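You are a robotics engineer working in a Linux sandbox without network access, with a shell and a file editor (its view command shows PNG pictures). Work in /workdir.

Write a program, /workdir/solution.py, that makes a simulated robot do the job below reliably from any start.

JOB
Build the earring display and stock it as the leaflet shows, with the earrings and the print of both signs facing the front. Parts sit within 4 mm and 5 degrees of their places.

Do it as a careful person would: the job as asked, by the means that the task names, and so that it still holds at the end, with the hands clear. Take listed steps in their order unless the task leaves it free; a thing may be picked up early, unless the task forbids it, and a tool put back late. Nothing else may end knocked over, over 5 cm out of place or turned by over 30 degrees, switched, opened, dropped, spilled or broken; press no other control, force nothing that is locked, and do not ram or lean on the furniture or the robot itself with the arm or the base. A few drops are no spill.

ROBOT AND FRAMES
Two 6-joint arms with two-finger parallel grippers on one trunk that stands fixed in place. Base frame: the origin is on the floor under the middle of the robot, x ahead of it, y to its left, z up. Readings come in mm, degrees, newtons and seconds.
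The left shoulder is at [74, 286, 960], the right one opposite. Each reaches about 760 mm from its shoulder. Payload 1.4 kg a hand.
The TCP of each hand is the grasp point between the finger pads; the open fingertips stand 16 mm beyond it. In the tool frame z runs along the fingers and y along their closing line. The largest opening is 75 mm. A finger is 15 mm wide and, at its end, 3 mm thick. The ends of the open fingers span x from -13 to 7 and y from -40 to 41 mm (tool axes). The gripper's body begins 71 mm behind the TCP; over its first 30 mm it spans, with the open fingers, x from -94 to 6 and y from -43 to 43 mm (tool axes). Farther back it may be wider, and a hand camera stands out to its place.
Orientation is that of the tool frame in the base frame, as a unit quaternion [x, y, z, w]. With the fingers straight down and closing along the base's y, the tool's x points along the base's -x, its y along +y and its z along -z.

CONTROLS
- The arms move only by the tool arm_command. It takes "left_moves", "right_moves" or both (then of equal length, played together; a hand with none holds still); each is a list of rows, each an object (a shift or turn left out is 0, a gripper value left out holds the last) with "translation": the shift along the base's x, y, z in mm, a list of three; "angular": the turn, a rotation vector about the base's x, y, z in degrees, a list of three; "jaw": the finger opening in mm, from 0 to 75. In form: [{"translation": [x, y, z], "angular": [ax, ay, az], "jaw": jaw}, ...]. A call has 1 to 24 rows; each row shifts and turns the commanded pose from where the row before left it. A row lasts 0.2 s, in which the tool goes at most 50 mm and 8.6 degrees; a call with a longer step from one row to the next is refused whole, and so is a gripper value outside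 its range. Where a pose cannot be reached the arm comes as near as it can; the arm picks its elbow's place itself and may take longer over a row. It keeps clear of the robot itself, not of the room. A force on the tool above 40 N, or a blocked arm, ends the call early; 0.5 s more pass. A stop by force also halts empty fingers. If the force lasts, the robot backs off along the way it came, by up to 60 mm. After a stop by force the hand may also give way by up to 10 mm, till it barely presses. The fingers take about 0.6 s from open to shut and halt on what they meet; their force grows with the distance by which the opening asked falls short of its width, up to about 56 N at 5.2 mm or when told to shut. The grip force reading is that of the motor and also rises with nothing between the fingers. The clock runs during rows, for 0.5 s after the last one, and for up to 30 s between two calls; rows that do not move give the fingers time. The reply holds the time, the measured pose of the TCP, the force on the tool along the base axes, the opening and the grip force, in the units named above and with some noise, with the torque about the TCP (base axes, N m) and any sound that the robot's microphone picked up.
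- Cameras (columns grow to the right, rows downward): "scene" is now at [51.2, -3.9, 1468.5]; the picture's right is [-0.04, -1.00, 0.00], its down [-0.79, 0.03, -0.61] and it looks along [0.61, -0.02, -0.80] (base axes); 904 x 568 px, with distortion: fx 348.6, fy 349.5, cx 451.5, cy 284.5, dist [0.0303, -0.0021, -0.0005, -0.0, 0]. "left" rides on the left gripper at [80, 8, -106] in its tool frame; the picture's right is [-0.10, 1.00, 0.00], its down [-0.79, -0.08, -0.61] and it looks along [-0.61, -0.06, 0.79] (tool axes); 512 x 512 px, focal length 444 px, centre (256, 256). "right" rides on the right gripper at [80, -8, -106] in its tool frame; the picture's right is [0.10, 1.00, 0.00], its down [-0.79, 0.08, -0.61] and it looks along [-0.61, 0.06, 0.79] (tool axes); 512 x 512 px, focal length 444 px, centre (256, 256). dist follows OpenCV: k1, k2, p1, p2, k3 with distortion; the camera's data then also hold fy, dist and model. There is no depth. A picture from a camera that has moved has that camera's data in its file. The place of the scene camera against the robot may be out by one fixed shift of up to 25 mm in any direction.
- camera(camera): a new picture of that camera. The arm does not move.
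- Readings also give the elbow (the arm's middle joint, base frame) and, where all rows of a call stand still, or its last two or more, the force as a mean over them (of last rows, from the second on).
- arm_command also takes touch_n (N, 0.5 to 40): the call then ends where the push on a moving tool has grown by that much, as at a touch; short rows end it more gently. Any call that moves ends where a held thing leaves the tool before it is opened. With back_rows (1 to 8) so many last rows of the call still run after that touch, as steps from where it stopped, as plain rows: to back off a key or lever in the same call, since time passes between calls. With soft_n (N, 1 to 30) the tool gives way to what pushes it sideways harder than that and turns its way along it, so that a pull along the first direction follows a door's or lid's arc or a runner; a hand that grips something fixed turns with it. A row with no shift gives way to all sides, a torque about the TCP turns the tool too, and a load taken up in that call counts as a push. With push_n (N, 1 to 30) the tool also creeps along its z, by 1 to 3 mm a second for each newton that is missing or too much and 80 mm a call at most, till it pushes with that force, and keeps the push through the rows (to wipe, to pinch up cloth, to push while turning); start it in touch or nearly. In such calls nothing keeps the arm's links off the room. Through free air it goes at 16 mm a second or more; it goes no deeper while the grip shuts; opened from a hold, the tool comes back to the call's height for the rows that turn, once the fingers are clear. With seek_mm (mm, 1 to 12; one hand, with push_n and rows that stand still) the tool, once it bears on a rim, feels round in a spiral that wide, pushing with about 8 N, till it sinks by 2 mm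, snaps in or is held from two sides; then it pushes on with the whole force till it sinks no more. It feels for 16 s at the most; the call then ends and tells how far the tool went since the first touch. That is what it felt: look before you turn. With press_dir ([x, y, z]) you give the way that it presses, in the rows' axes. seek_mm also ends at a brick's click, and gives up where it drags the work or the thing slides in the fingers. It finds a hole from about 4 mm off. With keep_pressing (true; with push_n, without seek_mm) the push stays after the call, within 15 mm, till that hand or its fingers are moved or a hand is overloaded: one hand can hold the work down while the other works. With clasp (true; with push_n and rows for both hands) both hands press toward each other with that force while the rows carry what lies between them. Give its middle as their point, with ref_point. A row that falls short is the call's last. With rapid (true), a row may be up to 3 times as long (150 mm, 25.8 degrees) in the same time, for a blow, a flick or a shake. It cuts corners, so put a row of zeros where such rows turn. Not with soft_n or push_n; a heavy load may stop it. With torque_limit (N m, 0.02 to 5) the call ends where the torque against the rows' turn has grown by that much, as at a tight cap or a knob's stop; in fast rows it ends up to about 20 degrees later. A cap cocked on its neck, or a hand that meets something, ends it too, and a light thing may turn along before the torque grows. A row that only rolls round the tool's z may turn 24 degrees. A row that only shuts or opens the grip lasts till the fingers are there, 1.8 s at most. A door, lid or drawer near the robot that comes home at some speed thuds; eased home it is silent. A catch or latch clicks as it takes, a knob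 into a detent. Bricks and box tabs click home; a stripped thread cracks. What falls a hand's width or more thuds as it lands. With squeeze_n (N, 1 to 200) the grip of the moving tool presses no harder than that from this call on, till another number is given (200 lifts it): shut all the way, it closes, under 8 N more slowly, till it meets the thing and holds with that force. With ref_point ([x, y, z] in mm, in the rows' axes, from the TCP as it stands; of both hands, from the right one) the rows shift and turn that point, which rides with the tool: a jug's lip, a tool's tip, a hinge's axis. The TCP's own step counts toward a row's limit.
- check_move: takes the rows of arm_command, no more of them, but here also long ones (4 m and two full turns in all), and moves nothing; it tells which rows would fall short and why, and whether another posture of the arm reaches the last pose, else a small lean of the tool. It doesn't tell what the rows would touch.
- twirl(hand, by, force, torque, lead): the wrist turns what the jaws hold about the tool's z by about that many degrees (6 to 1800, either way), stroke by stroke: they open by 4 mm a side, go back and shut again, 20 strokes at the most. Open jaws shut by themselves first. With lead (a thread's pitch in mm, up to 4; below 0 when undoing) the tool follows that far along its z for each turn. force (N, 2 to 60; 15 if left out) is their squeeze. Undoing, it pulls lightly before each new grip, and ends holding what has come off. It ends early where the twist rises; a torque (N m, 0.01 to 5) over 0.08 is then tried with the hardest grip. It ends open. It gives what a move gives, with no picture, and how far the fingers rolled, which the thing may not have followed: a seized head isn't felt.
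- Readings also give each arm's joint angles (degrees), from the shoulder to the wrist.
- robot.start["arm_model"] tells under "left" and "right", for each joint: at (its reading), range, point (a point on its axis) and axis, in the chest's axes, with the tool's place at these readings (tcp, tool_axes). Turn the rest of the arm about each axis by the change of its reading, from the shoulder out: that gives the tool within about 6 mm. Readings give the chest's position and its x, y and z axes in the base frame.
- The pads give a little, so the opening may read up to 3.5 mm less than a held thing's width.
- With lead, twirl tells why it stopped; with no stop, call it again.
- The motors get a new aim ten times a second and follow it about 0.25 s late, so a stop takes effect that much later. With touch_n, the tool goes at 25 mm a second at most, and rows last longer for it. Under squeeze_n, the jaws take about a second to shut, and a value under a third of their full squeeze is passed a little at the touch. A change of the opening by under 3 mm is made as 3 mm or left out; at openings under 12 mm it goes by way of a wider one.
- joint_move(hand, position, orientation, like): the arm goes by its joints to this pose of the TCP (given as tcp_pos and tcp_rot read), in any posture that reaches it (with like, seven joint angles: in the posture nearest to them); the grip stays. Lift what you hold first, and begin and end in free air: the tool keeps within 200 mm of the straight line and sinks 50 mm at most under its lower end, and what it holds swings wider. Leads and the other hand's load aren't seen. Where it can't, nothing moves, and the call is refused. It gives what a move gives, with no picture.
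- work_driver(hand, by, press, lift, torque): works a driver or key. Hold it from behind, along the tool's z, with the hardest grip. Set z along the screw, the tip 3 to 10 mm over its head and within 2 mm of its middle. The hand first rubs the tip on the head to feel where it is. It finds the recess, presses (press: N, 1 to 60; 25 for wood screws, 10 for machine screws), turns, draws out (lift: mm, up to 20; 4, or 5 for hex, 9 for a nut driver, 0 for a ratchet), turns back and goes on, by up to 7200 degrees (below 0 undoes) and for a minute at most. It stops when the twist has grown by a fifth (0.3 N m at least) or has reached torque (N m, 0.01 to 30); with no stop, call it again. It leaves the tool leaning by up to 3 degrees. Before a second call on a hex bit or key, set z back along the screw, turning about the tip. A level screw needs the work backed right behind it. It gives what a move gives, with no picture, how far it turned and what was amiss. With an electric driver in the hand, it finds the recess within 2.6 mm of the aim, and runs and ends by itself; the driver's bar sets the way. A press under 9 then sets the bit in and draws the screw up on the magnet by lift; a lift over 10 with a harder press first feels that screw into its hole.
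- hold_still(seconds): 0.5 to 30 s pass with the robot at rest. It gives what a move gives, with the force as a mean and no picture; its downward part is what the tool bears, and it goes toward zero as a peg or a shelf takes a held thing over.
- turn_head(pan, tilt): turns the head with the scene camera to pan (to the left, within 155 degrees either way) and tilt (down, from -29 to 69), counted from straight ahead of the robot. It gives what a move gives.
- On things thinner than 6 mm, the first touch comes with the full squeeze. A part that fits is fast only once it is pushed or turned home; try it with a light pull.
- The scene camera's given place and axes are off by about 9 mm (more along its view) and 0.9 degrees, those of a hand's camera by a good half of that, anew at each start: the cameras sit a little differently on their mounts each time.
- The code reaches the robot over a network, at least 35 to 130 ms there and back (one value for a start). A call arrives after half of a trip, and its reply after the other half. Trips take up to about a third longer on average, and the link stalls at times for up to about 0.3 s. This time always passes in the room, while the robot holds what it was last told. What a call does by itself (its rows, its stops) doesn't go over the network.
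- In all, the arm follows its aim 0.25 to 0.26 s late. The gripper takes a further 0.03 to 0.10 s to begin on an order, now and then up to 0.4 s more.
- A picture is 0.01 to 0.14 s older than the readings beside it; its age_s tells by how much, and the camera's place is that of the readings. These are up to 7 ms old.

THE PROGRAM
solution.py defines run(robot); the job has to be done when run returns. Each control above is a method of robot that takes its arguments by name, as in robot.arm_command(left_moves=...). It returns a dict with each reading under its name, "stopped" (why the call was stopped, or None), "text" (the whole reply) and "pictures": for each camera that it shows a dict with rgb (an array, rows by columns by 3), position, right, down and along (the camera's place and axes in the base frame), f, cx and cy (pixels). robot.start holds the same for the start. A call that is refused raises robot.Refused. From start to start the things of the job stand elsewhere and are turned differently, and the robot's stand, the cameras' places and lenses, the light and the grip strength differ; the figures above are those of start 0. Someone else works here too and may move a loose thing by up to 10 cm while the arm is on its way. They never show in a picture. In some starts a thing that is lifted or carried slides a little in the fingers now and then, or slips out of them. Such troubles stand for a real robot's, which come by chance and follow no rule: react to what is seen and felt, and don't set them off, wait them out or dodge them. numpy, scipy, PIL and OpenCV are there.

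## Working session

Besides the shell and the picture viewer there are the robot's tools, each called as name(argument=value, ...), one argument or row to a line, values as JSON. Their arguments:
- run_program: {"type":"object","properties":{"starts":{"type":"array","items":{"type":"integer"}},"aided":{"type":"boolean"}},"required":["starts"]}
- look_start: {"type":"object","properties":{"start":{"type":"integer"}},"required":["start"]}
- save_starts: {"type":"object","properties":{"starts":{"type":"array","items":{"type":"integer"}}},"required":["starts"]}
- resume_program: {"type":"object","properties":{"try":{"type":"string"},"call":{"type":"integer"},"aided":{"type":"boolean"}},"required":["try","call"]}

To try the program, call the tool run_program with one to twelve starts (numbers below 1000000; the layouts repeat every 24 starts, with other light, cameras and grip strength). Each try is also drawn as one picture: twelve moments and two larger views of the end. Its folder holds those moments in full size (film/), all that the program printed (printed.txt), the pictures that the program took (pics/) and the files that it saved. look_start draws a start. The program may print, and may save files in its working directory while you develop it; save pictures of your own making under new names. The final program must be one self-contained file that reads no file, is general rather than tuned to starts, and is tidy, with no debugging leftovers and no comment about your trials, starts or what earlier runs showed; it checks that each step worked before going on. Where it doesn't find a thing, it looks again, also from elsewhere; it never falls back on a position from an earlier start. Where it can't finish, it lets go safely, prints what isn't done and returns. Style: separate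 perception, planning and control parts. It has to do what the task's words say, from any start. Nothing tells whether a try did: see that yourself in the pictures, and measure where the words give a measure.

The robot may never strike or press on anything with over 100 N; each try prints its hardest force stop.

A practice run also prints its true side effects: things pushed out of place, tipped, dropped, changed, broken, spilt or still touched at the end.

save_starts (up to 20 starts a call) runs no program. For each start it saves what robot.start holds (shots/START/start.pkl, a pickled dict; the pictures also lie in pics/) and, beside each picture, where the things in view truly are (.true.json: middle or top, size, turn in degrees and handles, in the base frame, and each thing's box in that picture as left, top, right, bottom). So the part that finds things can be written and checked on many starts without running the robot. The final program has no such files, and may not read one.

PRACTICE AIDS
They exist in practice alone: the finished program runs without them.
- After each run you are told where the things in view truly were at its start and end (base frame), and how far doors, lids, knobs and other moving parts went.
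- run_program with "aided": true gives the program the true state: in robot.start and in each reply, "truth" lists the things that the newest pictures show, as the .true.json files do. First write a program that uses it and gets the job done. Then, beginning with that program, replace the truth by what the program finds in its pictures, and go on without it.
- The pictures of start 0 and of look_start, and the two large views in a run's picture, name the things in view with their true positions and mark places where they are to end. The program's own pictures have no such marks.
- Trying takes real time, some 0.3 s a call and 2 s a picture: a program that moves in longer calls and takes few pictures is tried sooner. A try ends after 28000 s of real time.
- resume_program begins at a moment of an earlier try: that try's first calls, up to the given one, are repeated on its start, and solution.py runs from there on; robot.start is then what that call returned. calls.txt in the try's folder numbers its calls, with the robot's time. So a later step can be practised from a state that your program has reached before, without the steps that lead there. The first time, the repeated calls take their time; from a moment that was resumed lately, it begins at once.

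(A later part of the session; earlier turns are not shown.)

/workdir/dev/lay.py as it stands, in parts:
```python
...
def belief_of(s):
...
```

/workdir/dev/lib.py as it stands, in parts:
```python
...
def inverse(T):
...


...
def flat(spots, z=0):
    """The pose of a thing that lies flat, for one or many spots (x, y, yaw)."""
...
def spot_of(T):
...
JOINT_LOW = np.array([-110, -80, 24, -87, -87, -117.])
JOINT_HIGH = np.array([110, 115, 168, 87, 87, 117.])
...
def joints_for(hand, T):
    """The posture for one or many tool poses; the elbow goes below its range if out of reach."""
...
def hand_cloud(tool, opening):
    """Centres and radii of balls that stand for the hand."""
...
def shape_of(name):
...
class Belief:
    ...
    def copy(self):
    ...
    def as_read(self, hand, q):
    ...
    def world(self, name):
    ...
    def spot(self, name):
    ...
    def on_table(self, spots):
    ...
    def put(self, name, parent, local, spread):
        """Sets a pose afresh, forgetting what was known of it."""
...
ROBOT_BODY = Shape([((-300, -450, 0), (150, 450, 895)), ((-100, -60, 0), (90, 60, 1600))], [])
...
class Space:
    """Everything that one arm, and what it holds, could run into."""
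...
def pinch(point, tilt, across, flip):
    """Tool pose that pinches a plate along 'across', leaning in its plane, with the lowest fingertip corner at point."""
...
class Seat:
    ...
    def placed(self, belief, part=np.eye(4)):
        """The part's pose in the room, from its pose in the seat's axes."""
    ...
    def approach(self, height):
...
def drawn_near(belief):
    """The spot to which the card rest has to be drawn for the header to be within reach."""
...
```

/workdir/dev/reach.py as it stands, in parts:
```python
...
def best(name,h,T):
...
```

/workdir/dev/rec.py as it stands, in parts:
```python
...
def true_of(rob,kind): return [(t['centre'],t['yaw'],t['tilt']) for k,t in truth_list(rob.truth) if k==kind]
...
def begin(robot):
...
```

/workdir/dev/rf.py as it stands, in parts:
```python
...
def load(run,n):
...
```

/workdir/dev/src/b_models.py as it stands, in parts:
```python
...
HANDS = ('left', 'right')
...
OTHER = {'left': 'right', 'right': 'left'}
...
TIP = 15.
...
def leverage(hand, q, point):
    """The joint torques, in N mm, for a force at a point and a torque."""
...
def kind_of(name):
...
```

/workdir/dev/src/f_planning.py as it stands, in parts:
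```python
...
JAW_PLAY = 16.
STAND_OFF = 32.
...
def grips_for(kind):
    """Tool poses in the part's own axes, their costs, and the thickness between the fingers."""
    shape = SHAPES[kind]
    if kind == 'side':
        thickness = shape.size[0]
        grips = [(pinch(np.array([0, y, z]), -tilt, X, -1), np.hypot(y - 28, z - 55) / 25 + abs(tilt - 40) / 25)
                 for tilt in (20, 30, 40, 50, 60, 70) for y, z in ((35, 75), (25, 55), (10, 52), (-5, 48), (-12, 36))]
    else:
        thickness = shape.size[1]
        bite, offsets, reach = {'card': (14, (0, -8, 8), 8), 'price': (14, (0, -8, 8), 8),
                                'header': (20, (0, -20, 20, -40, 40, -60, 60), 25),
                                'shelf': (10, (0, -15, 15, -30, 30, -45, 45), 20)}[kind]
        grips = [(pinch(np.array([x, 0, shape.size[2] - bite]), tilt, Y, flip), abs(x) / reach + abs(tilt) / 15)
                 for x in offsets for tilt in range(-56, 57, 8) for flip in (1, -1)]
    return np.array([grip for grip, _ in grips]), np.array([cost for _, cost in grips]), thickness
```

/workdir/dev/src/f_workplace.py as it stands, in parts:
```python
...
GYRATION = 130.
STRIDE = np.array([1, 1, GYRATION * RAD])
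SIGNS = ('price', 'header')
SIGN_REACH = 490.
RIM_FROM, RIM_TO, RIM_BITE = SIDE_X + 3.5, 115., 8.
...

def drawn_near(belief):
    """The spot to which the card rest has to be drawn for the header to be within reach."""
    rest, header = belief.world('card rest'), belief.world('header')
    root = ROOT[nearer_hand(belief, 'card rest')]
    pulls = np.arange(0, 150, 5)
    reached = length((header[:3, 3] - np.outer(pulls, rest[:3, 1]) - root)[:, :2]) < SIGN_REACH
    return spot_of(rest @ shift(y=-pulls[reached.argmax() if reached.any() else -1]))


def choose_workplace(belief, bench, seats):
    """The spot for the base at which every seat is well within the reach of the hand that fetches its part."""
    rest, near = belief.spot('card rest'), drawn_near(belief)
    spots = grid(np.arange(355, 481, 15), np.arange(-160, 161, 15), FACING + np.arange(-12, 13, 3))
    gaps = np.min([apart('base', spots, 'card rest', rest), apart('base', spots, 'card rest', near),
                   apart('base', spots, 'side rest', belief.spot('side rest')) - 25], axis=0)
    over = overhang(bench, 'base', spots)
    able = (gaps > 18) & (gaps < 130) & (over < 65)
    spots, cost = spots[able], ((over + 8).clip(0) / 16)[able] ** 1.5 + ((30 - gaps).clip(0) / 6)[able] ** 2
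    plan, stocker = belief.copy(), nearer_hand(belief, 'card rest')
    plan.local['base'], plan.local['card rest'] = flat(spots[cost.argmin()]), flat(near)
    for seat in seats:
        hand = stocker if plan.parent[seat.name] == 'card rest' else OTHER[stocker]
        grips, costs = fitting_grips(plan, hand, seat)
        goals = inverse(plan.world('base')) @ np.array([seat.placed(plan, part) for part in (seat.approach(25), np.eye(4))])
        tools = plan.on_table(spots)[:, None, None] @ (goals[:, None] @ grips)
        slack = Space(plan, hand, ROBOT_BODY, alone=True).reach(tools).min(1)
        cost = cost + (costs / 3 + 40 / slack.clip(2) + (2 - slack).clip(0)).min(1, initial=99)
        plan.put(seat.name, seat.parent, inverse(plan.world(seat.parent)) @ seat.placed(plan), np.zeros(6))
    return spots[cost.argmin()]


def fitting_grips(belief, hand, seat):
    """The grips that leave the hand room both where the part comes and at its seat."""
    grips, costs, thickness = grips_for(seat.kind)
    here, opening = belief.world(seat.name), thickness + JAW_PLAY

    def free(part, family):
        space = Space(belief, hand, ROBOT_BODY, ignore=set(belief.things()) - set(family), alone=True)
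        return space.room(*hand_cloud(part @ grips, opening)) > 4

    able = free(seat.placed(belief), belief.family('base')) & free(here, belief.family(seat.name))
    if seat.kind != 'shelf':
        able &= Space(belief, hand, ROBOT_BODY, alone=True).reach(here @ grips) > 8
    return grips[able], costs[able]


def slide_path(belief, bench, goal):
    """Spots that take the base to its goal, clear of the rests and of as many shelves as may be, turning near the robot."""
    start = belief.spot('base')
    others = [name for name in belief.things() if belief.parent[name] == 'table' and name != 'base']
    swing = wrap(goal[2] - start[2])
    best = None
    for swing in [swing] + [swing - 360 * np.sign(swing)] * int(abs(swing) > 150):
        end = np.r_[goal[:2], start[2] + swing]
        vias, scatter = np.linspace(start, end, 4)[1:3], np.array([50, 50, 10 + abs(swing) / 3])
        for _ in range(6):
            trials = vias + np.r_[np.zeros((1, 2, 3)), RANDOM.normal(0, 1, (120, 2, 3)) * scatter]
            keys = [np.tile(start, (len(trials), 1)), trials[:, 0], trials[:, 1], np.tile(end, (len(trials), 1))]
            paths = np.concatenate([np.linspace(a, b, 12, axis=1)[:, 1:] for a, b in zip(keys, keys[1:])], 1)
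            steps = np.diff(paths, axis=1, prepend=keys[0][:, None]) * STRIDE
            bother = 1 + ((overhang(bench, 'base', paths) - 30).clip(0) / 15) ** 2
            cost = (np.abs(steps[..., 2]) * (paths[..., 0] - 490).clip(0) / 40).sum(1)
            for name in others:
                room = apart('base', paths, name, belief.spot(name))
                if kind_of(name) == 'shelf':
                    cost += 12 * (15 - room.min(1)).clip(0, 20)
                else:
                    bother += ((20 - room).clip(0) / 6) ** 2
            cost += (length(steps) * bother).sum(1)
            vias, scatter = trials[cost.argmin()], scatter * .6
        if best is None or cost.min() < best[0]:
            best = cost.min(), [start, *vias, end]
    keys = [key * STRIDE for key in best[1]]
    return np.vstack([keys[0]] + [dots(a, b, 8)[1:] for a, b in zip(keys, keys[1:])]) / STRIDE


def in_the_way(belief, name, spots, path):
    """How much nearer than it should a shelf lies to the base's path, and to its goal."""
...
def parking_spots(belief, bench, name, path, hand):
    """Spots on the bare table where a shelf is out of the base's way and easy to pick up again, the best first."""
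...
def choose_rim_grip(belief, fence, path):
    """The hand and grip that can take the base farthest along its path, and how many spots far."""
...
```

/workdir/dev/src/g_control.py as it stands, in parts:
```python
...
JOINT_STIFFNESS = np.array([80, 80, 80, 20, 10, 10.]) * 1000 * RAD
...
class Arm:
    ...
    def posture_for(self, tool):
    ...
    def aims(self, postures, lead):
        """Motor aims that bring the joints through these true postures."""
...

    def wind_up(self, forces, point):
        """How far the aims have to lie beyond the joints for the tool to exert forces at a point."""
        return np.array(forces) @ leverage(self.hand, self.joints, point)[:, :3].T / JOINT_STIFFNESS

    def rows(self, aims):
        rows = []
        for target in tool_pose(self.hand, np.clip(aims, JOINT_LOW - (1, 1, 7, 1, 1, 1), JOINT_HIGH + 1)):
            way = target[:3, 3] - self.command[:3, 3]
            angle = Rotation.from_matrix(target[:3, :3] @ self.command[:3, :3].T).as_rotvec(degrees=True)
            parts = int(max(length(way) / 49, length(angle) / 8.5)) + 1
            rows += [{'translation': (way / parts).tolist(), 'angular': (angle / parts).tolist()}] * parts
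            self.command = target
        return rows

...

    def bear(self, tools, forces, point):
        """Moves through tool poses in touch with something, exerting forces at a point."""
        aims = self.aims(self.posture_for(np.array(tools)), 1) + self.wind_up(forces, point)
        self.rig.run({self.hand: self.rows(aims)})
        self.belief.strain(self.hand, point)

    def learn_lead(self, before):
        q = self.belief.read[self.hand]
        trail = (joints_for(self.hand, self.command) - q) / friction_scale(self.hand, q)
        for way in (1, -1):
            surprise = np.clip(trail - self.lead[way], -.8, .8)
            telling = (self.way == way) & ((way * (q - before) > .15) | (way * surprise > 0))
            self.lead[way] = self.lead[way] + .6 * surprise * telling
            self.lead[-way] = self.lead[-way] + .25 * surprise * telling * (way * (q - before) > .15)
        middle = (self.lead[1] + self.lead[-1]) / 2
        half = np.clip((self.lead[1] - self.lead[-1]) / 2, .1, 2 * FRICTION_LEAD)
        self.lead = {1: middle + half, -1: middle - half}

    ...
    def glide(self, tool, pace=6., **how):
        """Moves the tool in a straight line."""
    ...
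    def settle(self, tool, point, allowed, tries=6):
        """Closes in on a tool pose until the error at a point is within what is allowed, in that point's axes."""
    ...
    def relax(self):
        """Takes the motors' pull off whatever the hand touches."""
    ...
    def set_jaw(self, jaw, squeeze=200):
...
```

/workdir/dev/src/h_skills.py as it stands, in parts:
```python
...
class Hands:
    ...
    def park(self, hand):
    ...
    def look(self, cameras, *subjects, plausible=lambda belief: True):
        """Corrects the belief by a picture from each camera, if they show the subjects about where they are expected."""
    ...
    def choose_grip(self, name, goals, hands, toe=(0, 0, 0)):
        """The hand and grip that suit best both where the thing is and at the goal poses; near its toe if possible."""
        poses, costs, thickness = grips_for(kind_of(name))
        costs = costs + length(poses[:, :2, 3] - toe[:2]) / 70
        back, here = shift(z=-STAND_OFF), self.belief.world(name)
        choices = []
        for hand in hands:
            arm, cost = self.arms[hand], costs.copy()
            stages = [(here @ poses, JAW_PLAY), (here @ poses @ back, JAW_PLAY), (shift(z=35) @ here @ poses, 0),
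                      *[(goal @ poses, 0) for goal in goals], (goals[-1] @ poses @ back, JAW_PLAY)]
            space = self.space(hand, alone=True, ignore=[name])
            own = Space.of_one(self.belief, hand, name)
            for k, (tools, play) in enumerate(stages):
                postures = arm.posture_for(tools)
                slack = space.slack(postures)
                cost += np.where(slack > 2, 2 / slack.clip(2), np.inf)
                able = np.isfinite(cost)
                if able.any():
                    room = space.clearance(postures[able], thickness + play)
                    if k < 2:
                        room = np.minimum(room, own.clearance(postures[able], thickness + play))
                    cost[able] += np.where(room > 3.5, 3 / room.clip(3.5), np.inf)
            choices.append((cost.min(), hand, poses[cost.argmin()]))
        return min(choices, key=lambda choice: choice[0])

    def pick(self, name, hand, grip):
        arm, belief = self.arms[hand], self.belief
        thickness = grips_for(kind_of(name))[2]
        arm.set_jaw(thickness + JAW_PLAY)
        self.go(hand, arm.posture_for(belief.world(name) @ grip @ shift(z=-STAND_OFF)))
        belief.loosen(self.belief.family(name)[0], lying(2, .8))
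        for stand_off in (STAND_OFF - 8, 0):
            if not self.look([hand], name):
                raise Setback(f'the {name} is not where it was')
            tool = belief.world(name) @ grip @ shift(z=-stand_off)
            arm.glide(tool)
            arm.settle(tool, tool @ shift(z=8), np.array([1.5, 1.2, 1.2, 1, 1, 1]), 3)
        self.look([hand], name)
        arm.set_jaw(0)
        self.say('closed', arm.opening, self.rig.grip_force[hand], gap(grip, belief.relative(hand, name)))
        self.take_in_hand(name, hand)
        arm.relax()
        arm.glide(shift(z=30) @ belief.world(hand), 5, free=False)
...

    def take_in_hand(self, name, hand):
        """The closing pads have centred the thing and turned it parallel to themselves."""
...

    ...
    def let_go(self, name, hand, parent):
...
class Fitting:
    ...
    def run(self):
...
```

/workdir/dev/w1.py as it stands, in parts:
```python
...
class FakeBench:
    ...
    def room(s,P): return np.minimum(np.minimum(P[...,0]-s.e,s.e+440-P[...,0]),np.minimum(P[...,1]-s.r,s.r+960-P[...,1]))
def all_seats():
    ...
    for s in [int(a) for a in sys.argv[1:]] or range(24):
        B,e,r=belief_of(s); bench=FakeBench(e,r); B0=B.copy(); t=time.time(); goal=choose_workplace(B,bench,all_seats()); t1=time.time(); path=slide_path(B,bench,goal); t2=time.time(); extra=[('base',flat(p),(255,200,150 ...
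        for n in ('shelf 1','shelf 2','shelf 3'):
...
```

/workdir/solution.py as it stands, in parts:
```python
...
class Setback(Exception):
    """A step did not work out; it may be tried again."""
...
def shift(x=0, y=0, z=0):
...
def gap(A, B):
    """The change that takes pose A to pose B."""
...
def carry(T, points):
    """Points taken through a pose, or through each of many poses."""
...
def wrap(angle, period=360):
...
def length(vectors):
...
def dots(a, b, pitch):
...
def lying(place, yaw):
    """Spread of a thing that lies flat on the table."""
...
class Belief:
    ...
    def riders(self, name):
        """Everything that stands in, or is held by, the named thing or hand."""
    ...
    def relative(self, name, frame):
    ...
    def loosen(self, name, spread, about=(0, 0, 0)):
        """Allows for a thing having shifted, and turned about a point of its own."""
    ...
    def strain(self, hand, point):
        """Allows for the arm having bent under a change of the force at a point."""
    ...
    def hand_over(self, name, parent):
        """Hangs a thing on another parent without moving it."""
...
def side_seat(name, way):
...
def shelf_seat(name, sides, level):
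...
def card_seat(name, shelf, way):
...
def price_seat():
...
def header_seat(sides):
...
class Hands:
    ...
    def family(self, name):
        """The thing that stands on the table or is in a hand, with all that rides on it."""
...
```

```bash
cd /workdir/dev; cat > w3.py <<'E'
from w1 import *
s=int(sys.argv[1]); spot=np.array(eval(sys.argv[2]),float)
B,e,r=belief_of(s); plan=B.copy(); plan.local['base']=flat(spot); near=drawn_near(B); print(B.spot('card rest'),near)
far=B.local['card rest']
for seat in all_seats():
    if seat.name in sys.argv[3:]:
        print(seat.name); sp=Space(plan,'right',ROBOT_BODY,alone=True)
        for flip in (1,-1):
            tl=np.arange(-56,57,8); g=np.array([pinch(np.array([0,0,shape_of(seat.name).size[2]-14]),t,Y,flip) for t in tl])
            def sl(T):
                q=plan.as_read('right',joints_for('right',T)); m=np.minimum(q-JOINT_LOW,JOINT_HIGH-q); return ' '.join('%3d%s'%(a.min(),'hsepyr'[a.argmin()]) for a in m)
            print('  tilt ',' '.join('%3d '%t for t in tl)); print('  hover',sl(seat.placed(plan,seat.approach(25))@g)); print('  seat ',sl(seat.placed(plan)@g))
            for nm,l in (('far ',far),('near',flat(near))):
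                plan.local['card rest']=l; print('  '+nm+' ',sl(plan.world(seat.name)@g))
            print('  room ',' '.join('%3d '%t for t in Space(plan,'right',ROBOT_BODY,alone=True).room(*hand_cloud(plan.world(seat.name)@g,18))))
    plan.put(seat.name,seat.parent,inverse(plan.world(seat.parent))@seat.placed(plan),np.zeros(6))
E
python3 w3.py 0 430,-70,-90 'card 2' 'card 6' header
```

```text
[ 526.9  -346.14  -87.  ] [ 442.02 -350.59  -87.  ]
card 2
  tilt  -56  -48  -40  -32  -24  -16   -8    0    8   16   24   32   40   48   56 
  hover  19y  24r  22r  20r  18r  16r  13p   8p   1p  -5p -17p -30p -37p -45p -53p
  seat   22r  21r  19r  17r  15r  12r  10r   7r   1p  -7p -25p -33p -41p -51p -61p
  far     2p  11p  19p  26p  31p  36p  40p  43p  41r  37r  33r  29r  24r  18r  11r
  near   12p  20p  27p  33p  39p  44p  45e  42e  39e  37e  35r  29r  23r  16r   7r
  room   -7   -3    3    7    7    7    7    7    7    7    7    7    7    7    7 
  tilt  -56  -48  -40  -32  -24  -16   -8    0    8   16   24   32   40   48   56 
  hover  20y  28y  25p  21p  16p  11p   5p  -1p -16p -22p -27p -34p -40p -47p -54p
  seat   32y  32p  28p  23p  18p  12p   6p  -2p -17p -23p -30p -36p -44p -52p -60p
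  far   -17r  -9r  -2r   3r   9r  14r  18r  22r  26r  30r  34r  38r  43r  41y  34y
  near  -25r -16r  -9r  -2r   4r  10r  16r  21r  26r  31r  36e  38e  40e  42y  36y
  room    7    7    7    7    7    7    7    7    7    7    7    7    3   -3   -7 
card 6
  tilt  -56  -48  -40  -32  -24  -16   -8    0    8   16   24   32   40   48   56 
  hover  -1r   3r   5r   5r   5r   4r   2r   0r  -2r  -4r  -8r -21p -34p -44p -54p
  seat    3r   4r   5r   4r   3r   1r   0r  -3r  -6r -10r -15p -32p -42p -53p -64p
  far   -41p -31p -22p -14p   2p  13p  20p  27p  32p  37p  40p  42r  39r  37r  31y
  near  -23p  -8p   3p  12p  20p  28p  34p  40p  45p  49p  48r  45r  42r  39y  31y
  room    7    7    7    7    7    7    7    7    7    7    7    7    7  -11  -25 
  tilt  -56  -48  -40  -32  -24  -16   -8    0    8   16   24   32   40   48   56 
  hover  24y  32y  40y  44p  36p  29p  21p  12p   2p -16p -24p -32p -40p -48p -57p
  seat   36y  43y  48p  41p  33p  25p  17p   7p -12p -21p -29p -38p -47p -56p -66p
  far   -37p -26p  -9r  -3r   0r   5r   8r  12r  15r  17r  20r  23r  25r  28r  31y
  near  -28r -21r -15r  -9r  -4r   0r   4r   8r  12r  15r  19r  22r  25r  28r  31y
  room    7    7    7    7    7    7    7    7    7    7    7    7    3  -11  -14 
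header
  tilt  -56  -48  -40  -32  -24  -16   -8    0    8   16   24   32   40   48   56 
  hover  14r  14r  14r   8p   0p -15p -21p -26p -33p -40p -48p -56p -64p -74p -83p
  seat   14r  14r  13r  10p   3p  -7p -19p -25p -32p -39p -47p -55p -64p -73p -83p
  far   -71e -63e -56e -50e -45e -40e -36e -32e -30e -28e -27e -27e -27e -29e -32e
  near  -33e -26e -19e -13e   5p  14p  19p  23p  26p  28p  28p  28r  25r  20r  15r
  room   -8   -2    3    6    6    6    6    6    6    6    6    6    6    6   -3 
  tilt  -56  -48  -40  -32  -24  -16   -8    0    8   16   24   32   40   48   56 
  hover  21p  12p   0p -14e -21e -27e -34e -40e -47e -54e -60e -66e -71e -76e -82p
  seat   23p  15p   5p -12e -18e -25e -31e -38e -45e -51e -57e -63e -69e -74e -81p
  far   -58e -50e -44e -39e -35e -31e -29e -27e -27e -27e -28e -29e -32e -35e -40e
  near  -26p -16p   0p   9r  13r  17r  20r  23r  26r  29p  28p  27p  24p  20p  13p
  room    6    6    6    6    6    6    6    6    6    6    6    6   -4  -12  -12 
```

```bash
cd /workdir/dev; cat e9.py; ls ../runs | tail -30; cat ../runs/01[89]*/printed.txt | tail -50
```

```text
def go(robot):
    r=robot.camera(camera='scene'); print(true_of(robot,'side'),true_of(robot,'shelf'))
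003_start17
004_start19
005_start19
006_start10
006_start15
006_start19
006_start21
006_start4
006_start43
007_start17
008_start17
008_start4
009_start17
010_start19
011_start13
012_start13
013_start13
014_start13
015_start13
016_start13
017_start13
018_start13
019_start13
020_start13
020_start37
020_start61
197 INSTALL card 2 right 3.19 1 [4.1,0.,62.1] [-0.3,-0.,-1.]
206 closed 1.10 49.80 [-0.,-0.1,-0.9,0.2,0.,-0.1]
209 held 1.10 [-0.,-0.,-0.9,0.4,0.1,-0.1]
Traceback (most recent call last):
  File "solution.py", line 1603, in run
    try: go(robot)
         ~~^^^^^^^
  File "solution.py", line 1615, in go
    H.install(seats[k]); print('    true',true_of(robot,seats[k].kind)); checkpoint(H,step=k+1)
    ~~~~~~~~~^^^^^^^^^^
  File "solution.py", line 1379, in install
    Fitting(self, hand, seat).run()
    ~~~~~~~~~~~~~~~~~~~~~~~~~~~~~^^
  File "solution.py", line 1448, in run
    self.inspect('high', .3)
    ~~~~~~~~~~~~^^^^^^^^^^^^
  File "solution.py", line 1426, in inspect
    seen = self.hands.look(HANDS, seat.name, *seat.holders, plausible=seat.possible)
  File "solution.py", line 1271, in look
    fit = best_fit(self.belief, views, names, [*cameras, *subjects], plausible)
  File "solution.py", line 755, in best_fit
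    fit = Fit(trial, lambda guess: dots_of_things(guess, views, names))
  File "solution.py", line 718, in __init__
    step = narrowing * search_change(narrowing * moves, spots, offset, strength) if doubt > .8 else 0 * state
                       ~~~~~~~~~~~~~^^^^^^^^^^^^^^^^^^^^^^^^^^^^^^^^^^^^^^^^^^^^
  File "solution.py", line 671, in search_change
    _, sizes, ways = np.linalg.svd(moves, full_matrices=False)
                     ~~~~~~~~~~~~~^^^^^^^^^^^^^^^^^^^^^^^^^^^^
numpy.linalg.LinAlgError: SVD did not converge
[([511.0, -14.0, 862.0], -89.0, 5), ([508.0, -183.0, 856.0], -89.0, 0)] [([454.0, -99.0, 793.0], -89.0, 6), ([480.0, 220.0, 746.0], -78.0, 0), ([497.0, -98.0, 837.0], -89.0, 6)]
```

```bash
cd /workdir/dev; grep -l -i "rim\|drag" e*.py; for r in 007_start17 008_start17 008_start4 009_start17; do echo == $r; tail -22 ../runs/$r/printed.txt | cut -c1-220; done
```

```text
e6.py
== 007_start17
[ 296.85  130.66 1062.4 ] 30.872922709578127
== 008_start17
Traceback (most recent call last):
  File "solution.py", line 115, in run
    t=q0+rng.normal(0,.3,6); go([t+(-1)**i*band*(2.2-1.6*i/n) for i in range(n) for _ in range(m)]+[t],'dith%d_%d'%(n,m))
                             ~~^^^^^^^^^^^^^^^^^^^^^^^^^^^^^^^^^^^^^^^^^^^^^^^^^^^^^^^^^^^^^^^^^^^^^^^^^^^^^^^^^^^^^^^^^^
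  File "solution.py", line 103, in go
    x.cmd[h]=P[-1]; r=x.note(tag,robot.arm_command(right_moves=rows)); out.append((tag,Q[-1]-q0,jik(h,*x.pose(h))-q0,r['time']))
                                 ~~~~~~~~~~~~~~~~~^^^^^^^^^^^^^^^^^^
Refused: row 2 steps farther than a row can; nothing moved
== 008_start4
Traceback (most recent call last):
  File "solution.py", line 115, in run
    t=q0+rng.normal(0,.3,6); go([t+(-1)**i*band*(2.2-1.6*i/n) for i in range(n) for _ in range(m)]+[t],'dith%d_%d'%(n,m))
                             ~~^^^^^^^^^^^^^^^^^^^^^^^^^^^^^^^^^^^^^^^^^^^^^^^^^^^^^^^^^^^^^^^^^^^^^^^^^^^^^^^^^^^^^^^^^^
  File "solution.py", line 103, in go
    x.cmd[h]=P[-1]; r=x.note(tag,robot.arm_command(right_moves=rows)); out.append((tag,Q[-1]-q0,jik(h,*x.pose(h))-q0,r['time']))
                                 ~~~~~~~~~~~~~~~~~^^^^^^^^^^^^^^^^^^
Refused: row 2 steps farther than a row can; nothing moved
== 009_start17
```

```bash
cd /workdir/dev; tail -32 e6.py | cut -c1-260; tail -30 ../runs/010_start19/printed.txt | cut -c1-200; ls ../runs/010_start19
```

```text
    try: go(robot)
    finally: robot.save()
def go(robot):
    rig,fence=begin(robot); B=rig.belief; h='right'; a=rig.arms[h]
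    def rep(tag):
        rig.run({h:[{},{},{}]}); print(tag,'tcp',B.world(h)[:3,3].round(1),'dq',joints_for(h,a.command)-B.read[h],'F',rig.force[h],'JF',(a.frame[:3,:3]@jacobian(h,a.joints)[:3]).T@-rig.force[h]/RAD/1000)
    def base(): robot.camera(camera='scene'); print('   base',true_of(robot,'base'))
    # press on the base with open fingers
    P=B.world('base'); T=P@pinch(np.array([20,-45,20.]),-20,X,-1)
    a.follow(route(Space(B,h,fence),a.joints,a.posture_for(shift(z=30)@T),75)); look(rig,h,['base']); T=B.world('base')@pinch(np.array([20,-45,20.]),-20,X,-1)
    a.glide(shift(z=4)@T); print('settle',a.settle(shift(z=4)@T,shift(z=4)@T@shift(z=15),np.array([.7,.7,.7,.5,.5,.5]))); rep('hover'); print(T[:3,3])
    for f in (0,5,10,20,28):
        a.move([a.posture_for(T)]*2,push=-f*Z); rep('press %d'%f)
    base()
    for f in (10,20,28):
        T0=B.world(h)
        for d in (10,20):
            a.move(a.posture_for(between(shift(d-10)@T0,shift(d)@T0,3)),push=-f*Z); rep('drag %d %d'%(f,d))
        base()
    T0=B.world(h); c=carry(T0,15*Z)
    a.move(a.posture_for(np.array([turn_about(c,Z,t)@T0 for t in range(2,16,2)])),push=-25*Z); rep('twist'); base()
    a.glide(shift(z=30)@B.world(h),free=False)
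    # pinch the rim
    t=true_of(robot,'base')[0]; B.put('base','table',flat(*t[0][:2],t[1]),lying(2,1)); G=pinch(np.array([101.7,-25,10.]),-25,X,-1); a.set_jaw(29)
    a.follow(route(Space(B,h,fence),a.joints,a.posture_for(shift(z=35)@B.world('base')@G),30)); print(look(rig,h,['base']).share(),a.opening)
    T=shift(z=13)@B.world('base')@G; a.glide(T); print('settle',a.settle(T,T@shift(z=15),np.array([1,.5,1,1,1,1])))
    a.glide(B.world('base')@G,3,free=False); rep('in'); print((B.world('base')@G)[:3,3]); a.set_jaw(0); print('opening',a.opening); base()
    T0=B.world(h)
    for d in (-15,-30): a.move(a.posture_for(between(shift(d+15)@T0,shift(d)@T0,4)),free=False); rep('pull'); base()
    T0=B.world(h); c=B.world('base')[:3,3]-30*X
    for t in (-8,-16): a.move(a.posture_for(np.array([turn_about(c,Z,t+8-k)@T0 for k in (2,4,6,8)])),free=False); rep('turn'); base()
    a.relax(); a.set_jaw(31); a.glide(shift(z=30)@B.world(h),free=False)
press 5 tcp [485.2 -56.9 774.8] dq [ 0.12  2.41  1.28 -0.3  -0.07  0.28] F [-0.7 -1.7  7.8] JF [ 0.55  3.39  1.54 -0.07  0.24  0.07]
press 10 tcp [484.8 -57.1 773.7] dq [0.16 4.01 2.12 0.06 0.03 0.28] F [-2.  -1.5 13.1] JF [ 0.15  5.68  2.57 -0.13  0.14  0.06]
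press 20 tcp [483.6 -57.7 771.9] dq [0.11 7.38 3.56 0.94 0.49 0.38] F [-0.1 -0.4 22.9] JF [ 0.15 10.65  5.89  0.74  0.21  0.02]
press 28 tcp [479.7 -59.6 764.3] dq [0.06 9.38 4.62 1.55 0.8  0.37] F [-1.7 -1.3 28.1] JF [ 0.14 12.6   6.41  0.37  0.24  0.07]
   base [([534.0, -33.0, 750.0], -86.0, 0)]
drag 10 10 tcp [485.8 -57.6 773. ] dq [-0.54  5.32  1.38 -1.03 -0.56 -0.71] F [-5.8 -2.  14.9] JF [-0.56  5.87  1.78 -1.01 -0.11  0.07]
drag 10 20 tcp [486.6 -57.6 772.7] dq [-0.76  5.43  1.39 -2.96 -0.54 -1.07] F [-7.2 -2.3 16.1] JF [-0.77  6.19  1.6  -1.44 -0.22  0.08]
   base [([534.0, -33.0, 750.0], -86.0, 0)]
drag 20 10 tcp [486.6 -57.9 771. ] dq [-0.49  7.65  2.94 -1.05 -0.33 -0.48] F [-5.3 -0.7 22.4] JF [-0.99  9.6   3.93 -0.9  -0.34  0.02]
drag 20 20 tcp [487.5 -58.1 770.8] dq [-0.76  7.96  2.67 -2.71 -0.89 -0.83] F [-4.5 -0.8 23.5] JF [-0.75 10.25  4.35 -0.91 -0.3   0.03]
   base [([534.0, -33.0, 750.0], -86.0, 0)]
drag 28 10 tcp [484.6 -59.6 764.8] dq [-0.54  9.81  4.21 -1.7  -0.89 -0.53] F [-3.1 -0.5 27.3] JF [-0.53 12.19  5.47 -0.89 -0.31  0.03]
drag 28 20 tcp [485.7 -59.6 764.9] dq [-0.72  9.93  4.34 -3.63 -1.69 -0.86] F [-3.3  0.  28.9] JF [-0.79 12.98  5.75 -1.11 -0.48  0.01]
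   base [([534.0, -33.0, 750.0], -86.0, 0)]
twist tcp [483.8 -58.  767.9] dq [ 0.27  9.29  4.06 -2.01 -0.16 -3.12] F [ 0.  -1.  27.1] JF [ 0.42 12.59  6.06 -0.54  0.02  0.05]
   base [([534.0, -33.0, 750.0], -86.0, 0)]
0.8859916385322959 29.2
settle 0.9752725890081706
in tcp [ 510.8 -137.7  766.6] dq [-0.27  0.9   0.28 -0.46 -0.17  0.31] F [ 0.2 -0.3  1. ] JF [0.17 0.47 0.3  0.08 0.07 0.01]
[ 510.05 -137.04  765.41]
opening 26.6
   base [([534.0, -33.0, 750.0], -86.0, 0)]
pull tcp [ 509.6 -136.7  767.4] dq [ 0.57 -1.2   0.42  2.95  0.01  1.05] F [ 8.4  2.1 -3.7] JF [ 0.43 -0.04  2.27  1.74  0.1  -0.07]
   base [([534.0, -33.0, 750.0], -86.0, 0)]
pull tcp [ 503.4 -136.3  767.4] dq [ 0.75 -1.69  0.6   5.1   0.73  0.54] F [ 9.9  1.2 -7. ] JF [ 1.09 -1.31  1.81  1.67  0.28 -0.03]
   base [([531.0, -33.0, 750.0], -87.0, 0)]
turn tcp [ 497.5 -134.8  767.2] dq [ 0.41 -1.31  0.59  2.53 -0.96  5.31] F [ 6.5 -0.7 -3.4] JF [ 1.38 -0.42  1.3   1.03  0.41  0.03]
   base [([528.0, -32.0, 750.0], -89.0, 0)]
turn tcp [ 483.3 -129.4  767.3] dq [ 0.31 -1.31  0.64  2.71 -1.21  5.5 ] F [ 5.1 -0.8 -3.7] JF [ 1.21 -0.79  0.7   0.71  0.34  0.  ]
   base [([523.0, -30.0, 750.0], -94.0, 0)]
calls.txt
film
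film.png
fit022.jpg
fit061.jpg
log.pkl
pics
printed.txt
solution.py
```

```bash
cd /workdir/runs/020_start13; grep -n "INSTALL card\|INSTALL price\|INSTALL head\|closed" printed.txt | head -20; ls raw* | sed -n '60,100p' | tr '\n' ' '; grep -o '"name": "[^"]*earring[^}]*}' ../../shots/13/pics/*scene.true.json | head -3; python3 -c "
import pickle;L=pickle.load(open('/workdir/dev/layouts.pkl','rb'))
for t in L[13]: print(t)"
```

```text
5:31 closed 5.40 49.60 [-1.,1.,0.5,0.,0.4,0.2]
17:72 closed 5.80 49.70 [2.2,-0.2,1.8,-0.1,0.,-0.1]
28:112 closed 35.30 50.20 [0.3,-0.9,-0.1,0.3,-0.,0.]
43:160 closed 35.30 50.10 [-0.6,-1.9,-0.,-0.1,0.,-0.1]
56:193 INSTALL card 2 right 3.22 1 [4.1,0.,62.1] [-0.3,-0.,-1.]
57:202 closed 1.10 49.60 [0.3,-0.4,-0.1,0.3,0.4,-0.1]
67:227 INSTALL card 3 right 2.46 1 [0.,0.,61.] [0.,0.,-1.]
68:238 closed 1.10 49.90 [0.4,0.3,0.9,-0.,-0.1,-0.5]
78:262 INSTALL card 5 right 2.29 1 [0.,0.,61.] [0.,0.,-1.]
79:274 closed 1.10 49.80 [2.3,-0.3,0.5,0.,0.2,-0.]
89:299 INSTALL card 1 right 2.02 1 [0.,0.,61.] [0.,0.,-1.]
90:313 closed 1.10 50.40 [-0.6,-0.9,-0.9,-0.1,-0.1,-0.1]
100:337 INSTALL price right 1.99 1 [0.,0.,43.] [0.,0.,-1.]
101:349 closed 1.10 49.80 [0.8,0.5,1.,0.1,0.1,0.5]
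raw0140_left.png raw0141_right.png raw0143_left.png raw0144_right.png raw0148_left.png raw0149_right.png raw0153_right.png raw0155_right.png raw0159_right.png raw0163_right.png raw0166_left.png raw0167_right.png raw0169_left.png raw0170_right.png raw0172_left.png raw0173_right.png raw0175_left.png raw0176_right.png raw0178_left.png raw0179_right.png raw0181_left.png raw0182_right.png raw0184_left.png raw0185_right.png raw0187_left.png raw0188_right.png raw0192_left.png raw0193_right.png raw0196_right.png raw0198_right.png raw0201_right.png raw0205_right.png raw0209_left.png raw0210_right.png raw0212_left.png raw0213_right.png raw0215_left.png raw0216_right.png raw0218_left.png raw0219_right.png raw0221_left.png "name": "pink earring card", "centre": [444.0, -361.0, 774.0], "size": [55.0, 5.0, 60.0], "yaw": -91.0, "tilt": 0, "foot_top_z": [744.0, 804.0], "box": [602, 287, 638, 301]}
"name": "teal earring card", "centre": [375.0, -273.0, 774.0], "size": [55.0, 5.0, 60.0], "yaw": -91.0, "tilt": 0, "foot_top_z": [744.0, 804.0], "box": [565, 321, 602, 335]}
"name": "white earring card", "centre": [442.0, -448.0, 774.0], "size": [55.0, 5.0, 60.0], "yaw": -91.0, "tilt": 0, "foot_top_z": [744.0, 804.0], "box": [665, 284, 684, 299]}
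{'name': 'display base', 'centre': [489.0, -98.0, 750.0], 'size': [230.0, 200.0, 20.0], 'yaw': -89.0, 'tilt': 0, 'foot_top_z': [740.0, 760.0], 'box': [0, 182, 278, 371]}
{'name': 'stepped side', 'centre': [671.0, 199.0, 851.0], 'size': [6.0, 144.0, 215.0], 'yaw': -116.0, 'tilt': 0, 'foot_top_z': [744.0, 959.0]}
{'name': 'stepped side', 'centre': [636.0, 127.0, 851.0], 'size': [6.0, 144.0, 215.0], 'yaw': -116.0, 'tilt': 0, 'foot_top_z': [744.0, 959.0], 'box': [342, 347, 397, 464]}
{'name': 'display shelf', 'centre': [332.0, 155.0, 746.0], 'size': [200.0, 36.0, 12.0], 'yaw': -98.0, 'tilt': 0, 'foot_top_z': [740.0, 752.0], 'box': [296, 72, 512, 126]}
{'name': 'display shelf', 'centre': [480.0, 220.0, 746.0], 'size': [200.0, 36.0, 12.0], 'yaw': -78.0, 'tilt': 0, 'foot_top_z': [740.0, 752.0], 'box': [409, 212, 512, 270]}
{'name': 'display shelf', 'centre': [344.0, -65.0, 746.0], 'size': [200.0, 36.0, 12.0], 'yaw': -93.0, 'tilt': 0, 'foot_top_z': [740.0, 752.0], 'box': [12, 115, 276, 183]}
{'name': 'pink earring card', 'centre': [444.0, -361.0, 774.0], 'size': [55.0, 5.0, 60.0], 'yaw': -91.0, 'tilt': 0, 'foot_top_z': [744.0, 804.0]}
{'name': 'teal earring card', 'centre': [375.0, -273.0, 774.0], 'size': [55.0, 5.0, 60.0], 'yaw': -91.0, 'tilt': 0, 'foot_top_z': [744.0, 804.0]}
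{'name': 'white earring card', 'centre': [442.0, -448.0, 774.0], 'size': [55.0, 5.0, 60.0], 'yaw': -91.0, 'tilt': 0, 'foot_top_z': [744.0, 804.0]}
{'name': 'pink earring card', 'centre': [372.0, -447.0, 774.0], 'size': [55.0, 5.0, 60.0], 'yaw': -91.0, 'tilt': 0, 'foot_top_z': [744.0, 804.0]}
{'name': 'teal earring card', 'centre': [445.0, -274.0, 774.0], 'size': [55.0, 5.0, 60.0], 'yaw': -91.0, 'tilt': 0, 'foot_top_z': [744.0, 804.0]}
{'name': 'white earring card', 'centre': [374.0, -360.0, 774.0], 'size': [55.0, 5.0, 60.0], 'yaw': -91.0, 'tilt': 0, 'foot_top_z': [744.0, 804.0]}
{'name': 'header sign', 'centre': [585.0, -363.0, 766.0], 'size': [220.0, 5.0, 44.0], 'yaw': -91.0, 'tilt': 0, 'foot_top_z': [744.0, 788.0]}
{'name': 'price sign', 'centre': [515.0, -362.0, 765.0], 'size': [50.0, 2.0, 42.0], 'yaw': -91.0, 'tilt': 0, 'foot_top_z': [744.0, 786.0]}
{'name': 'card rest', 'centre': [480.0, -362.0, 749.0], 'size': [260.0, 250.0, 18.0], 'yaw': -91.0, 'tilt': 0, 'foot_top_z': [740.0, 758.0], 'box': [0, 267, 30, 348]}
```

```bash
cd /workdir/runs/020_start13; python3 -c "
import cv2,numpy as np
a=[cv2.imread(f)[::-1,::-1] for f in ('raw0196_right.png','raw0201_right.png')]
import glob
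f=sorted(glob.glob('raw*_left.png'))[-1]; print(f); a.append(cv2.imread(f)[::-1,::-1])
cv2.imwrite('/tmp/s.png',np.hstack(a))"
```

```text
raw0372_left.png
```

View /tmp/s.png

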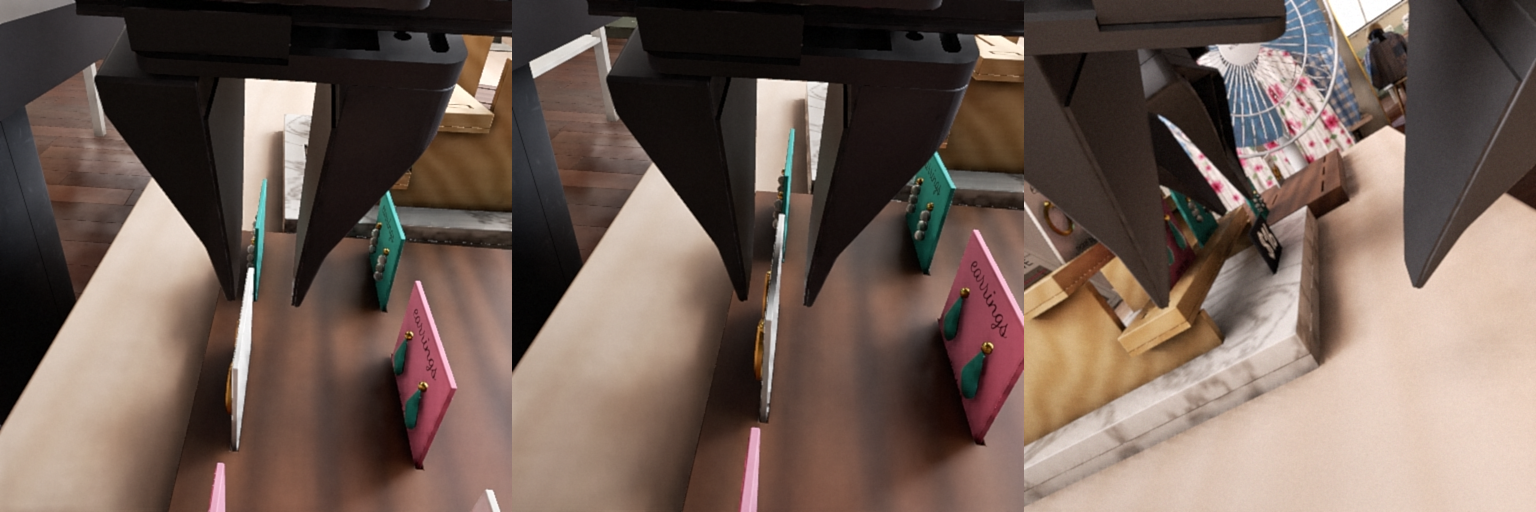

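```bash
cd /workdir/dev; python3 - <<'E'
p='src/g_control.py'; s=open(p).read()
a=s.index("    def wind_up(self"); b=s.index("    def rows(self")
s=s[:a]+s[b:]
a=s.index("    def bear(self"); b=s.index("    def learn_lead")
s=s[:a]+'''    def bear(self, tools, loads, point):
        """Moves through tool poses in touch with something, exerting loads (force, torque) at a point of the tool."""
        postures = self.posture_for(np.array(tools))
        points = carry(np.array(tools) @ inverse(self.belief.world(self.hand)), point[None])[:, 0]
        torques = [leverage(self.hand, q, at)[:, :len(load)] @ load for q, at, load in zip(postures, points, loads)]
        self.rig.run({self.hand: self.rows(self.aims(postures, 1) + torques / JOINT_STIFFNESS)})
        self.belief.strain(self.hand, points[-1])

'''+s[b:]
open(p,'w').write(s)

p='src/f_workplace.py'; s=open(p).read()
s=s.replace("SIGNS = ('price', 'header')\nSIGN_REACH = 490.","SIGN_REACH = 485.")
s=s.replace('''    plan.local['base'], plan.local['card rest'] = flat(spots[cost.argmin()]), flat(near)
    for seat in seats:
''','''    plan.local['base'] = flat(spots[cost.argmin()])
    for seat in seats:
        if at_back_of_rest(plan, seat.name):
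            plan.local['card rest'] = flat(near)
''')
s=s.replace('''def drawn_near(belief):''','''def at_back_of_rest(belief, name):
    return belief.parent[name] == 'card rest' and belief.local[name][1, 3] > -70


def drawn_near(belief):''')
s=s.replace('''    keys = [key * STRIDE for key in best[1]]
    return np.vstack([keys[0]] + [dots(a, b, 8)[1:] for a, b in zip(keys, keys[1:])]) / STRIDE
''','''    return path_through(*best[1])


def path_through(*spots):
    keys = np.array(spots) * STRIDE
    return np.vstack([keys[0]] + [dots(a, b, 8)[1:] for a, b in zip(keys, keys[1:])]) / STRIDE


def stride(spot, goals):
    """The slide from a spot to others, with the turn told as the way that a thing's rim goes."""
    way = goals - spot
    way[..., 2] = wrap(way[..., 2])
    return way * STRIDE
''')
open(p,'w').write(s)

p='src/h_skills.py'; s=open(p).read()
a=s.index("    def pick(self"); b=s.index("    def take_in_hand")
s=s[:a]+'''    def close_on(self, name, hand, grip):
        """Brings the open jaws round a thing, guided by the hand's camera, and shuts them."""
        arm, belief = self.arms[hand], self.belief
        arm.set_jaw(thickness_of(name) + JAW_PLAY)
        self.go(hand, arm.posture_for(belief.world(name) @ grip @ shift(z=-STAND_OFF)))
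        belief.loosen(belief.family(name)[0], lying(2, .8))
        for stand_off in (STAND_OFF - 8, 0):
            if not self.look([hand], name):
                raise Setback(f'the {name} is not where it was')
            tool = belief.world(name) @ grip @ shift(z=-stand_off)
            arm.glide(tool)
            arm.settle(tool, tool @ shift(z=8), np.array([1.5, 1.2, 1.2, 1, 1, 1]), 3)
        self.look([hand], name)
        arm.set_jaw(0)
        self.say('closed', arm.opening, self.rig.grip_force[hand], gap(grip, belief.relative(hand, name)))

    def pick(self, name, hand, grip):
        arm, belief = self.arms[hand], self.belief
        self.close_on(name, hand, grip)
        self.take_in_hand(name, hand)
        arm.relax()
        arm.glide(shift(z=30) @ belief.world(hand), 5, free=False)
        if not self.look([hand], name):
            raise Setback(f'the {name} is not in the hand')
        self.say('held', arm.opening, gap(grip, belief.relative(hand, name)))

'''+s[b:]
s=s.replace('''        arm, belief = self.arms[hand], self.belief
        arm.relax()
        belief.hand_over(name, parent)
        arm.set_jaw(grips_for(kind_of(name))[2] + JAW_PLAY)
        arm.glide(belief.world(hand) @ shift(z=-STAND_OFF), free=False)
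''','''        self.arms[hand].relax()
        self.belief.hand_over(name, parent)
        self.withdraw(hand, thickness_of(name) + JAW_PLAY)

    def withdraw(self, hand, jaw):
        self.arms[hand].set_jaw(jaw)
        self.arms[hand].glide(self.belief.world(hand) @ shift(z=-STAND_OFF), free=False)

    def lay_down(self, name, hand, spot):
        """Puts the held thing flat on the table."""
        arm, belief = self.arms[hand], self.belief

        def tool(height):
            return shift(z=height) @ belief.on_table(spot) @ inverse(belief.local[name])

        self.go(hand, arm.posture_for(tool(30)))
        arm.glide(tool(8))
        arm.bear([tool(height) for height in (6, 4, 2, 0, 0, 0)], -np.outer((0, 0, 0, 1, 2, 2), Z), belief.world(name)[:3, 3])
        self.let_go(name, hand, 'table')
        belief.put(name, 'table', flat(belief.spot(name)), lying(4, 2))
        self.look([hand], name)
''')
s=s.replace("poses, costs, thickness = grips_for(kind_of(name))","(poses, costs), thickness = grips_for(kind_of(name)), thickness_of(name)")
open(p,'w').write(s)

p='src/f_planning.py'; s=open(p).read()
s=s.replace('''"""Tool poses in the part's own axes, their costs, and the thickness between the fingers."""''','''"""Tool poses in the part's own axes, and their costs."""''')
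s=s.replace("        thickness = shape.size[0]\n","").replace("        thickness = shape.size[1]\n","").replace("for _, cost in grips]), thickness","for _, cost in grips])")
open(p,'w').write(s)
p='src/f_workplace.py'; s=open(p).read()
s=s.replace('''    grips, costs, thickness = grips_for(seat.kind)
    here, opening = belief.world(seat.name), thickness + JAW_PLAY''','''    grips, costs = grips_for(seat.kind)
    here, opening = belief.world(seat.name), thickness_of(seat.name) + JAW_PLAY''')
open(p,'w').write(s)
p='src/b_models.py'; s=open(p).read()
s+='''

def thickness_of(name):
    return shape_of(name).size[:2].min()
'''
open(p,'w').write(s)
E
cat > src/i_sliding.py <<'E'
# ======================================================================================
# Control: sliding the base and the card rest over the table
# ======================================================================================

RIM_JAW = 31.
CHUNK = 5


class Hauling:
    """Slides a thing that a hand has hold of, piece by piece, leading the arm by the friction that it learns."""

    def __init__(self, hands, hand, name, friction=8.):
        self.hands, self.belief, self.hand, self.arm, self.name = hands, hands.belief, hand, hands.arms[hand], name
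        self.friction = friction
        self.hold = self.belief.relative(hand, name)

    def along(self, path):
        belief, name = self.belief, self.name
        passed = 0
        for _ in range(len(path) // CHUNK + 8):
            off = length(stride(belief.spot(name), path[passed:passed + 2 * CHUNK]))
            passed += off.argmin()
            if off.min() > 35:
                break
            if passed == len(path) - 1 and off[-1] < 4.5:
                return
            self.slide_to(path[min(passed + CHUNK, len(path) - 1)])
        if length(stride(belief.spot(name), path[-1])) > 12:
            raise Setback(f'the {name} does not follow the hand')

    def slide_to(self, goal):
        belief, name, hand = self.belief, self.name, self.hand
        start = belief.spot(name)
        way = stride(start, goal)
        heading = way / length(way)
        shares = np.r_[0, 0, dots(0., 1., 5 / length(way))[1:], 1, 1] if False else \
            np.r_[0, 0, np.linspace(0, 1, int(length(way) / 5) + 2)[1:], 1, 1]
        efforts = np.r_[.5, np.ones(len(shares) - 2), 0]
        load = self.friction * np.r_[heading[:2], 0, 0, 0, GYRATION * heading[2]]
        self.arm.bear(belief.on_table(start + np.outer(shares, way / STRIDE)) @ self.hold, np.outer(efforts, load),
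                      belief.world(name)[:3, 3])
        self.arm.relax()
        belief.local[name] = flat(spot_of(belief.world(hand) @ inverse(self.hold)))
        belief.loosen(name, lying(3, 2))
        seen = self.hands.look([hand], name)
        slip = gap(self.hold, belief.relative(hand, name))
        lag = stride(belief.spot(name), goal)
        self.hands.say('   slide', way, 'lag', lag, 'F', float(self.friction), 'slip', slip, self.arm.opening)
        if not seen or length(slip[:3]) > 12:
            raise Setback(f'the {name} has slipped from the hand')
        self.friction = np.clip(self.friction + .25 * lag @ heading, 3, 20)


class Sliding:
    """Brings the base and the card rest to where the arms can work at them."""

    def __init__(self, hands):
        self.hands, self.belief = hands, hands.belief

    def move_base(self, path):
        hands, belief = self.hands, self.belief
        while len(path) > 1:
            hand, grip, count = choose_rim_grip(belief, hands.fence, path)
            hands.say('RIM', hand, count, len(path), grip[:3, 3], grip[:3, 2])
            if count < 2:
                raise Setback('no grip on the base is in reach')
            hands.park(OTHER[hand])
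            self.pinch_rim(hand, grip)
            try:
                Hauling(hands, hand, 'base').along(path[:count])
            finally:
                hands.withdraw(hand, RIM_JAW)
            path = path[count - 1:]

    def pinch_rim(self, hand, grip):
        """Sinks one finger into a long slot of the base and shuts the jaws on the rim beside it."""
        hands, belief, arm = self.hands, self.belief, self.hands.arms[hand]

        def tool(height):
            return shift(z=height) @ belief.world('base') @ grip

        arm.set_jaw(RIM_JAW)
        hands.go(hand, arm.posture_for(tool(40)))
        belief.loosen('base', lying(2, .8))
        for _ in range(4):
            for height in (22, RIM_BITE + 4):
                if not hands.look([hand], 'base'):
                    raise Setback('the base is not where it was')
                arm.glide(tool(height))
            arm.settle(tool(height), tool(height) @ shift(z=TIP), np.array([2, .7, 1.5, 1.5, 1.5, 1]), 4)
            arm.glide(tool(-1), 3, free=False)
            hands.look([hand], 'base')
            hands.say('   rim', gap(grip, belief.relative(hand, 'base')))
            if belief.relative(hand, 'base')[2, 3] < grip[2, 3] + 3:
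                arm.set_jaw(0)
                if abs(arm.opening - (RIM_TO - RIM_FROM)) < 3:
                    return
                arm.set_jaw(RIM_JAW)
            arm.glide(tool(22), free=False)
        raise Setback('the finger does not find the slot of the base')

    def draw_rest(self, goal):
        """Draws the card rest near by the card that stands nearest to its middle."""
        hands, belief = self.hands, self.belief
        card = min((name for name in belief.riders('card rest') if kind_of(name) == 'card'),
                   key=lambda name: length(belief.local[name][:2, 3]))
        cost, hand, grip = hands.choose_grip(card, [belief.on_table(goal) @ belief.local[card]], HANDS)
        hands.say('DRAW', card, hand, cost, grip[:3, 3], grip[:3, 2])
        if not np.isfinite(cost):
            raise Setback('no grip on the card rest is in reach')
        hands.park(OTHER[hand])
        hands.close_on(card, hand, grip)
        try:
            Hauling(hands, hand, 'card rest').along(path_through(belief.spot('card rest'), goal))
        finally:
            hands.withdraw(hand, thickness_of(card) + JAW_PLAY)
E
python3 - <<'E'
p='/workdir/dev/src/i_sliding.py'; s=open(p).read()
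s=s.replace("""        shares = np.r_[0, 0, dots(0., 1., 5 / length(way))[1:], 1, 1] if False else \\
            np.r_[0, 0,""","""        shares = np.r_[0, 0,""")
open(p,'w').write(s)
E
cat > e10.py <<'E'
class FakeBench:
    def __init__(s,e,r): s.e,s.r=e,r
    def beyond_front(s,P): return s.e-P[...,0]
    def room(s,P): return np.minimum(np.minimum(P[...,0]-s.e,s.e+440-P[...,0]),np.minimum(P[...,1]-s.r,s.r+960-P[...,1]))
def all_seats():
    sides=['side 1','side 2']
    return [side_seat('side 2',1),side_seat('side 1',-1)]+[shelf_seat('shelf %d'%(k+1),sides,k) for k in range(3)]+[card_seat(c,'shelf %d'%k,w) for c,k,w in (('card 2',3,1),('card 1',3,-1),('card 3',2,1),('card 6',2,-1),('card 4',1,1),('card 5',1,-1))]+[price_seat(),header_seat(sides)]
def go(robot):
    H,ex=begin(robot); B=H.belief; S=Sliding(H)
    r=B.spot('card rest'); key=min(EDGES,key=lambda k:length(np.array(k[:4])-np.r_[r[:2],B.spot('base')[:2]])); bench=FakeBench(*key[4:])
    goal=choose_workplace(B,bench,all_seats()); path=slide_path(B,bench,goal); print('goal',goal,len(path))
    for n in ('shelf 1','shelf 2','shelf 3'):
        if in_the_way(B,n,B.spot(n),path)>0:
            for sp in parking_spots(B,bench,n,path,'left')[:8]:
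                cost,h,g=H.choose_grip(n,[B.on_table(sp)],HANDS)
                if np.isfinite(cost): break
            print('PARK',n,B.spot(n),sp,cost,h); H.pick(n,h,g); H.lay_down(n,h,sp); print('   laid',B.spot(n),true_of(robot,'shelf'))
    S.move_base(path); print('base',B.spot('base'),true_of(robot,'base'),'t',robot.t)
    S.draw_rest(drawn_near(B)); print('rest',B.spot('card rest'),true_of(robot,'card rest'),true_of(robot,'card'),'t',robot.t)
    for h in HANDS: H.park(h)
    robot.camera(camera='scene')
E
python3 - <<'E'
import sys; sys.path.insert(0,'/workdir/dev')
import os; os.system('python3 build.py')
from lay import *
L=[]
for s in range(24):
    B,e,r=belief_of(s); L.append(tuple(int(v) for v in (*B.spot('card rest')[:2],*B.spot('base')[:2],e,r)))
open('edges.py','w').write('EDGES=%r\n'%L)
E
python3 build.py dv.py rec.py edges.py e10.py; python3 -c "import ast;ast.parse(open('../solution.py').read())"
```

```text
(no output)
```

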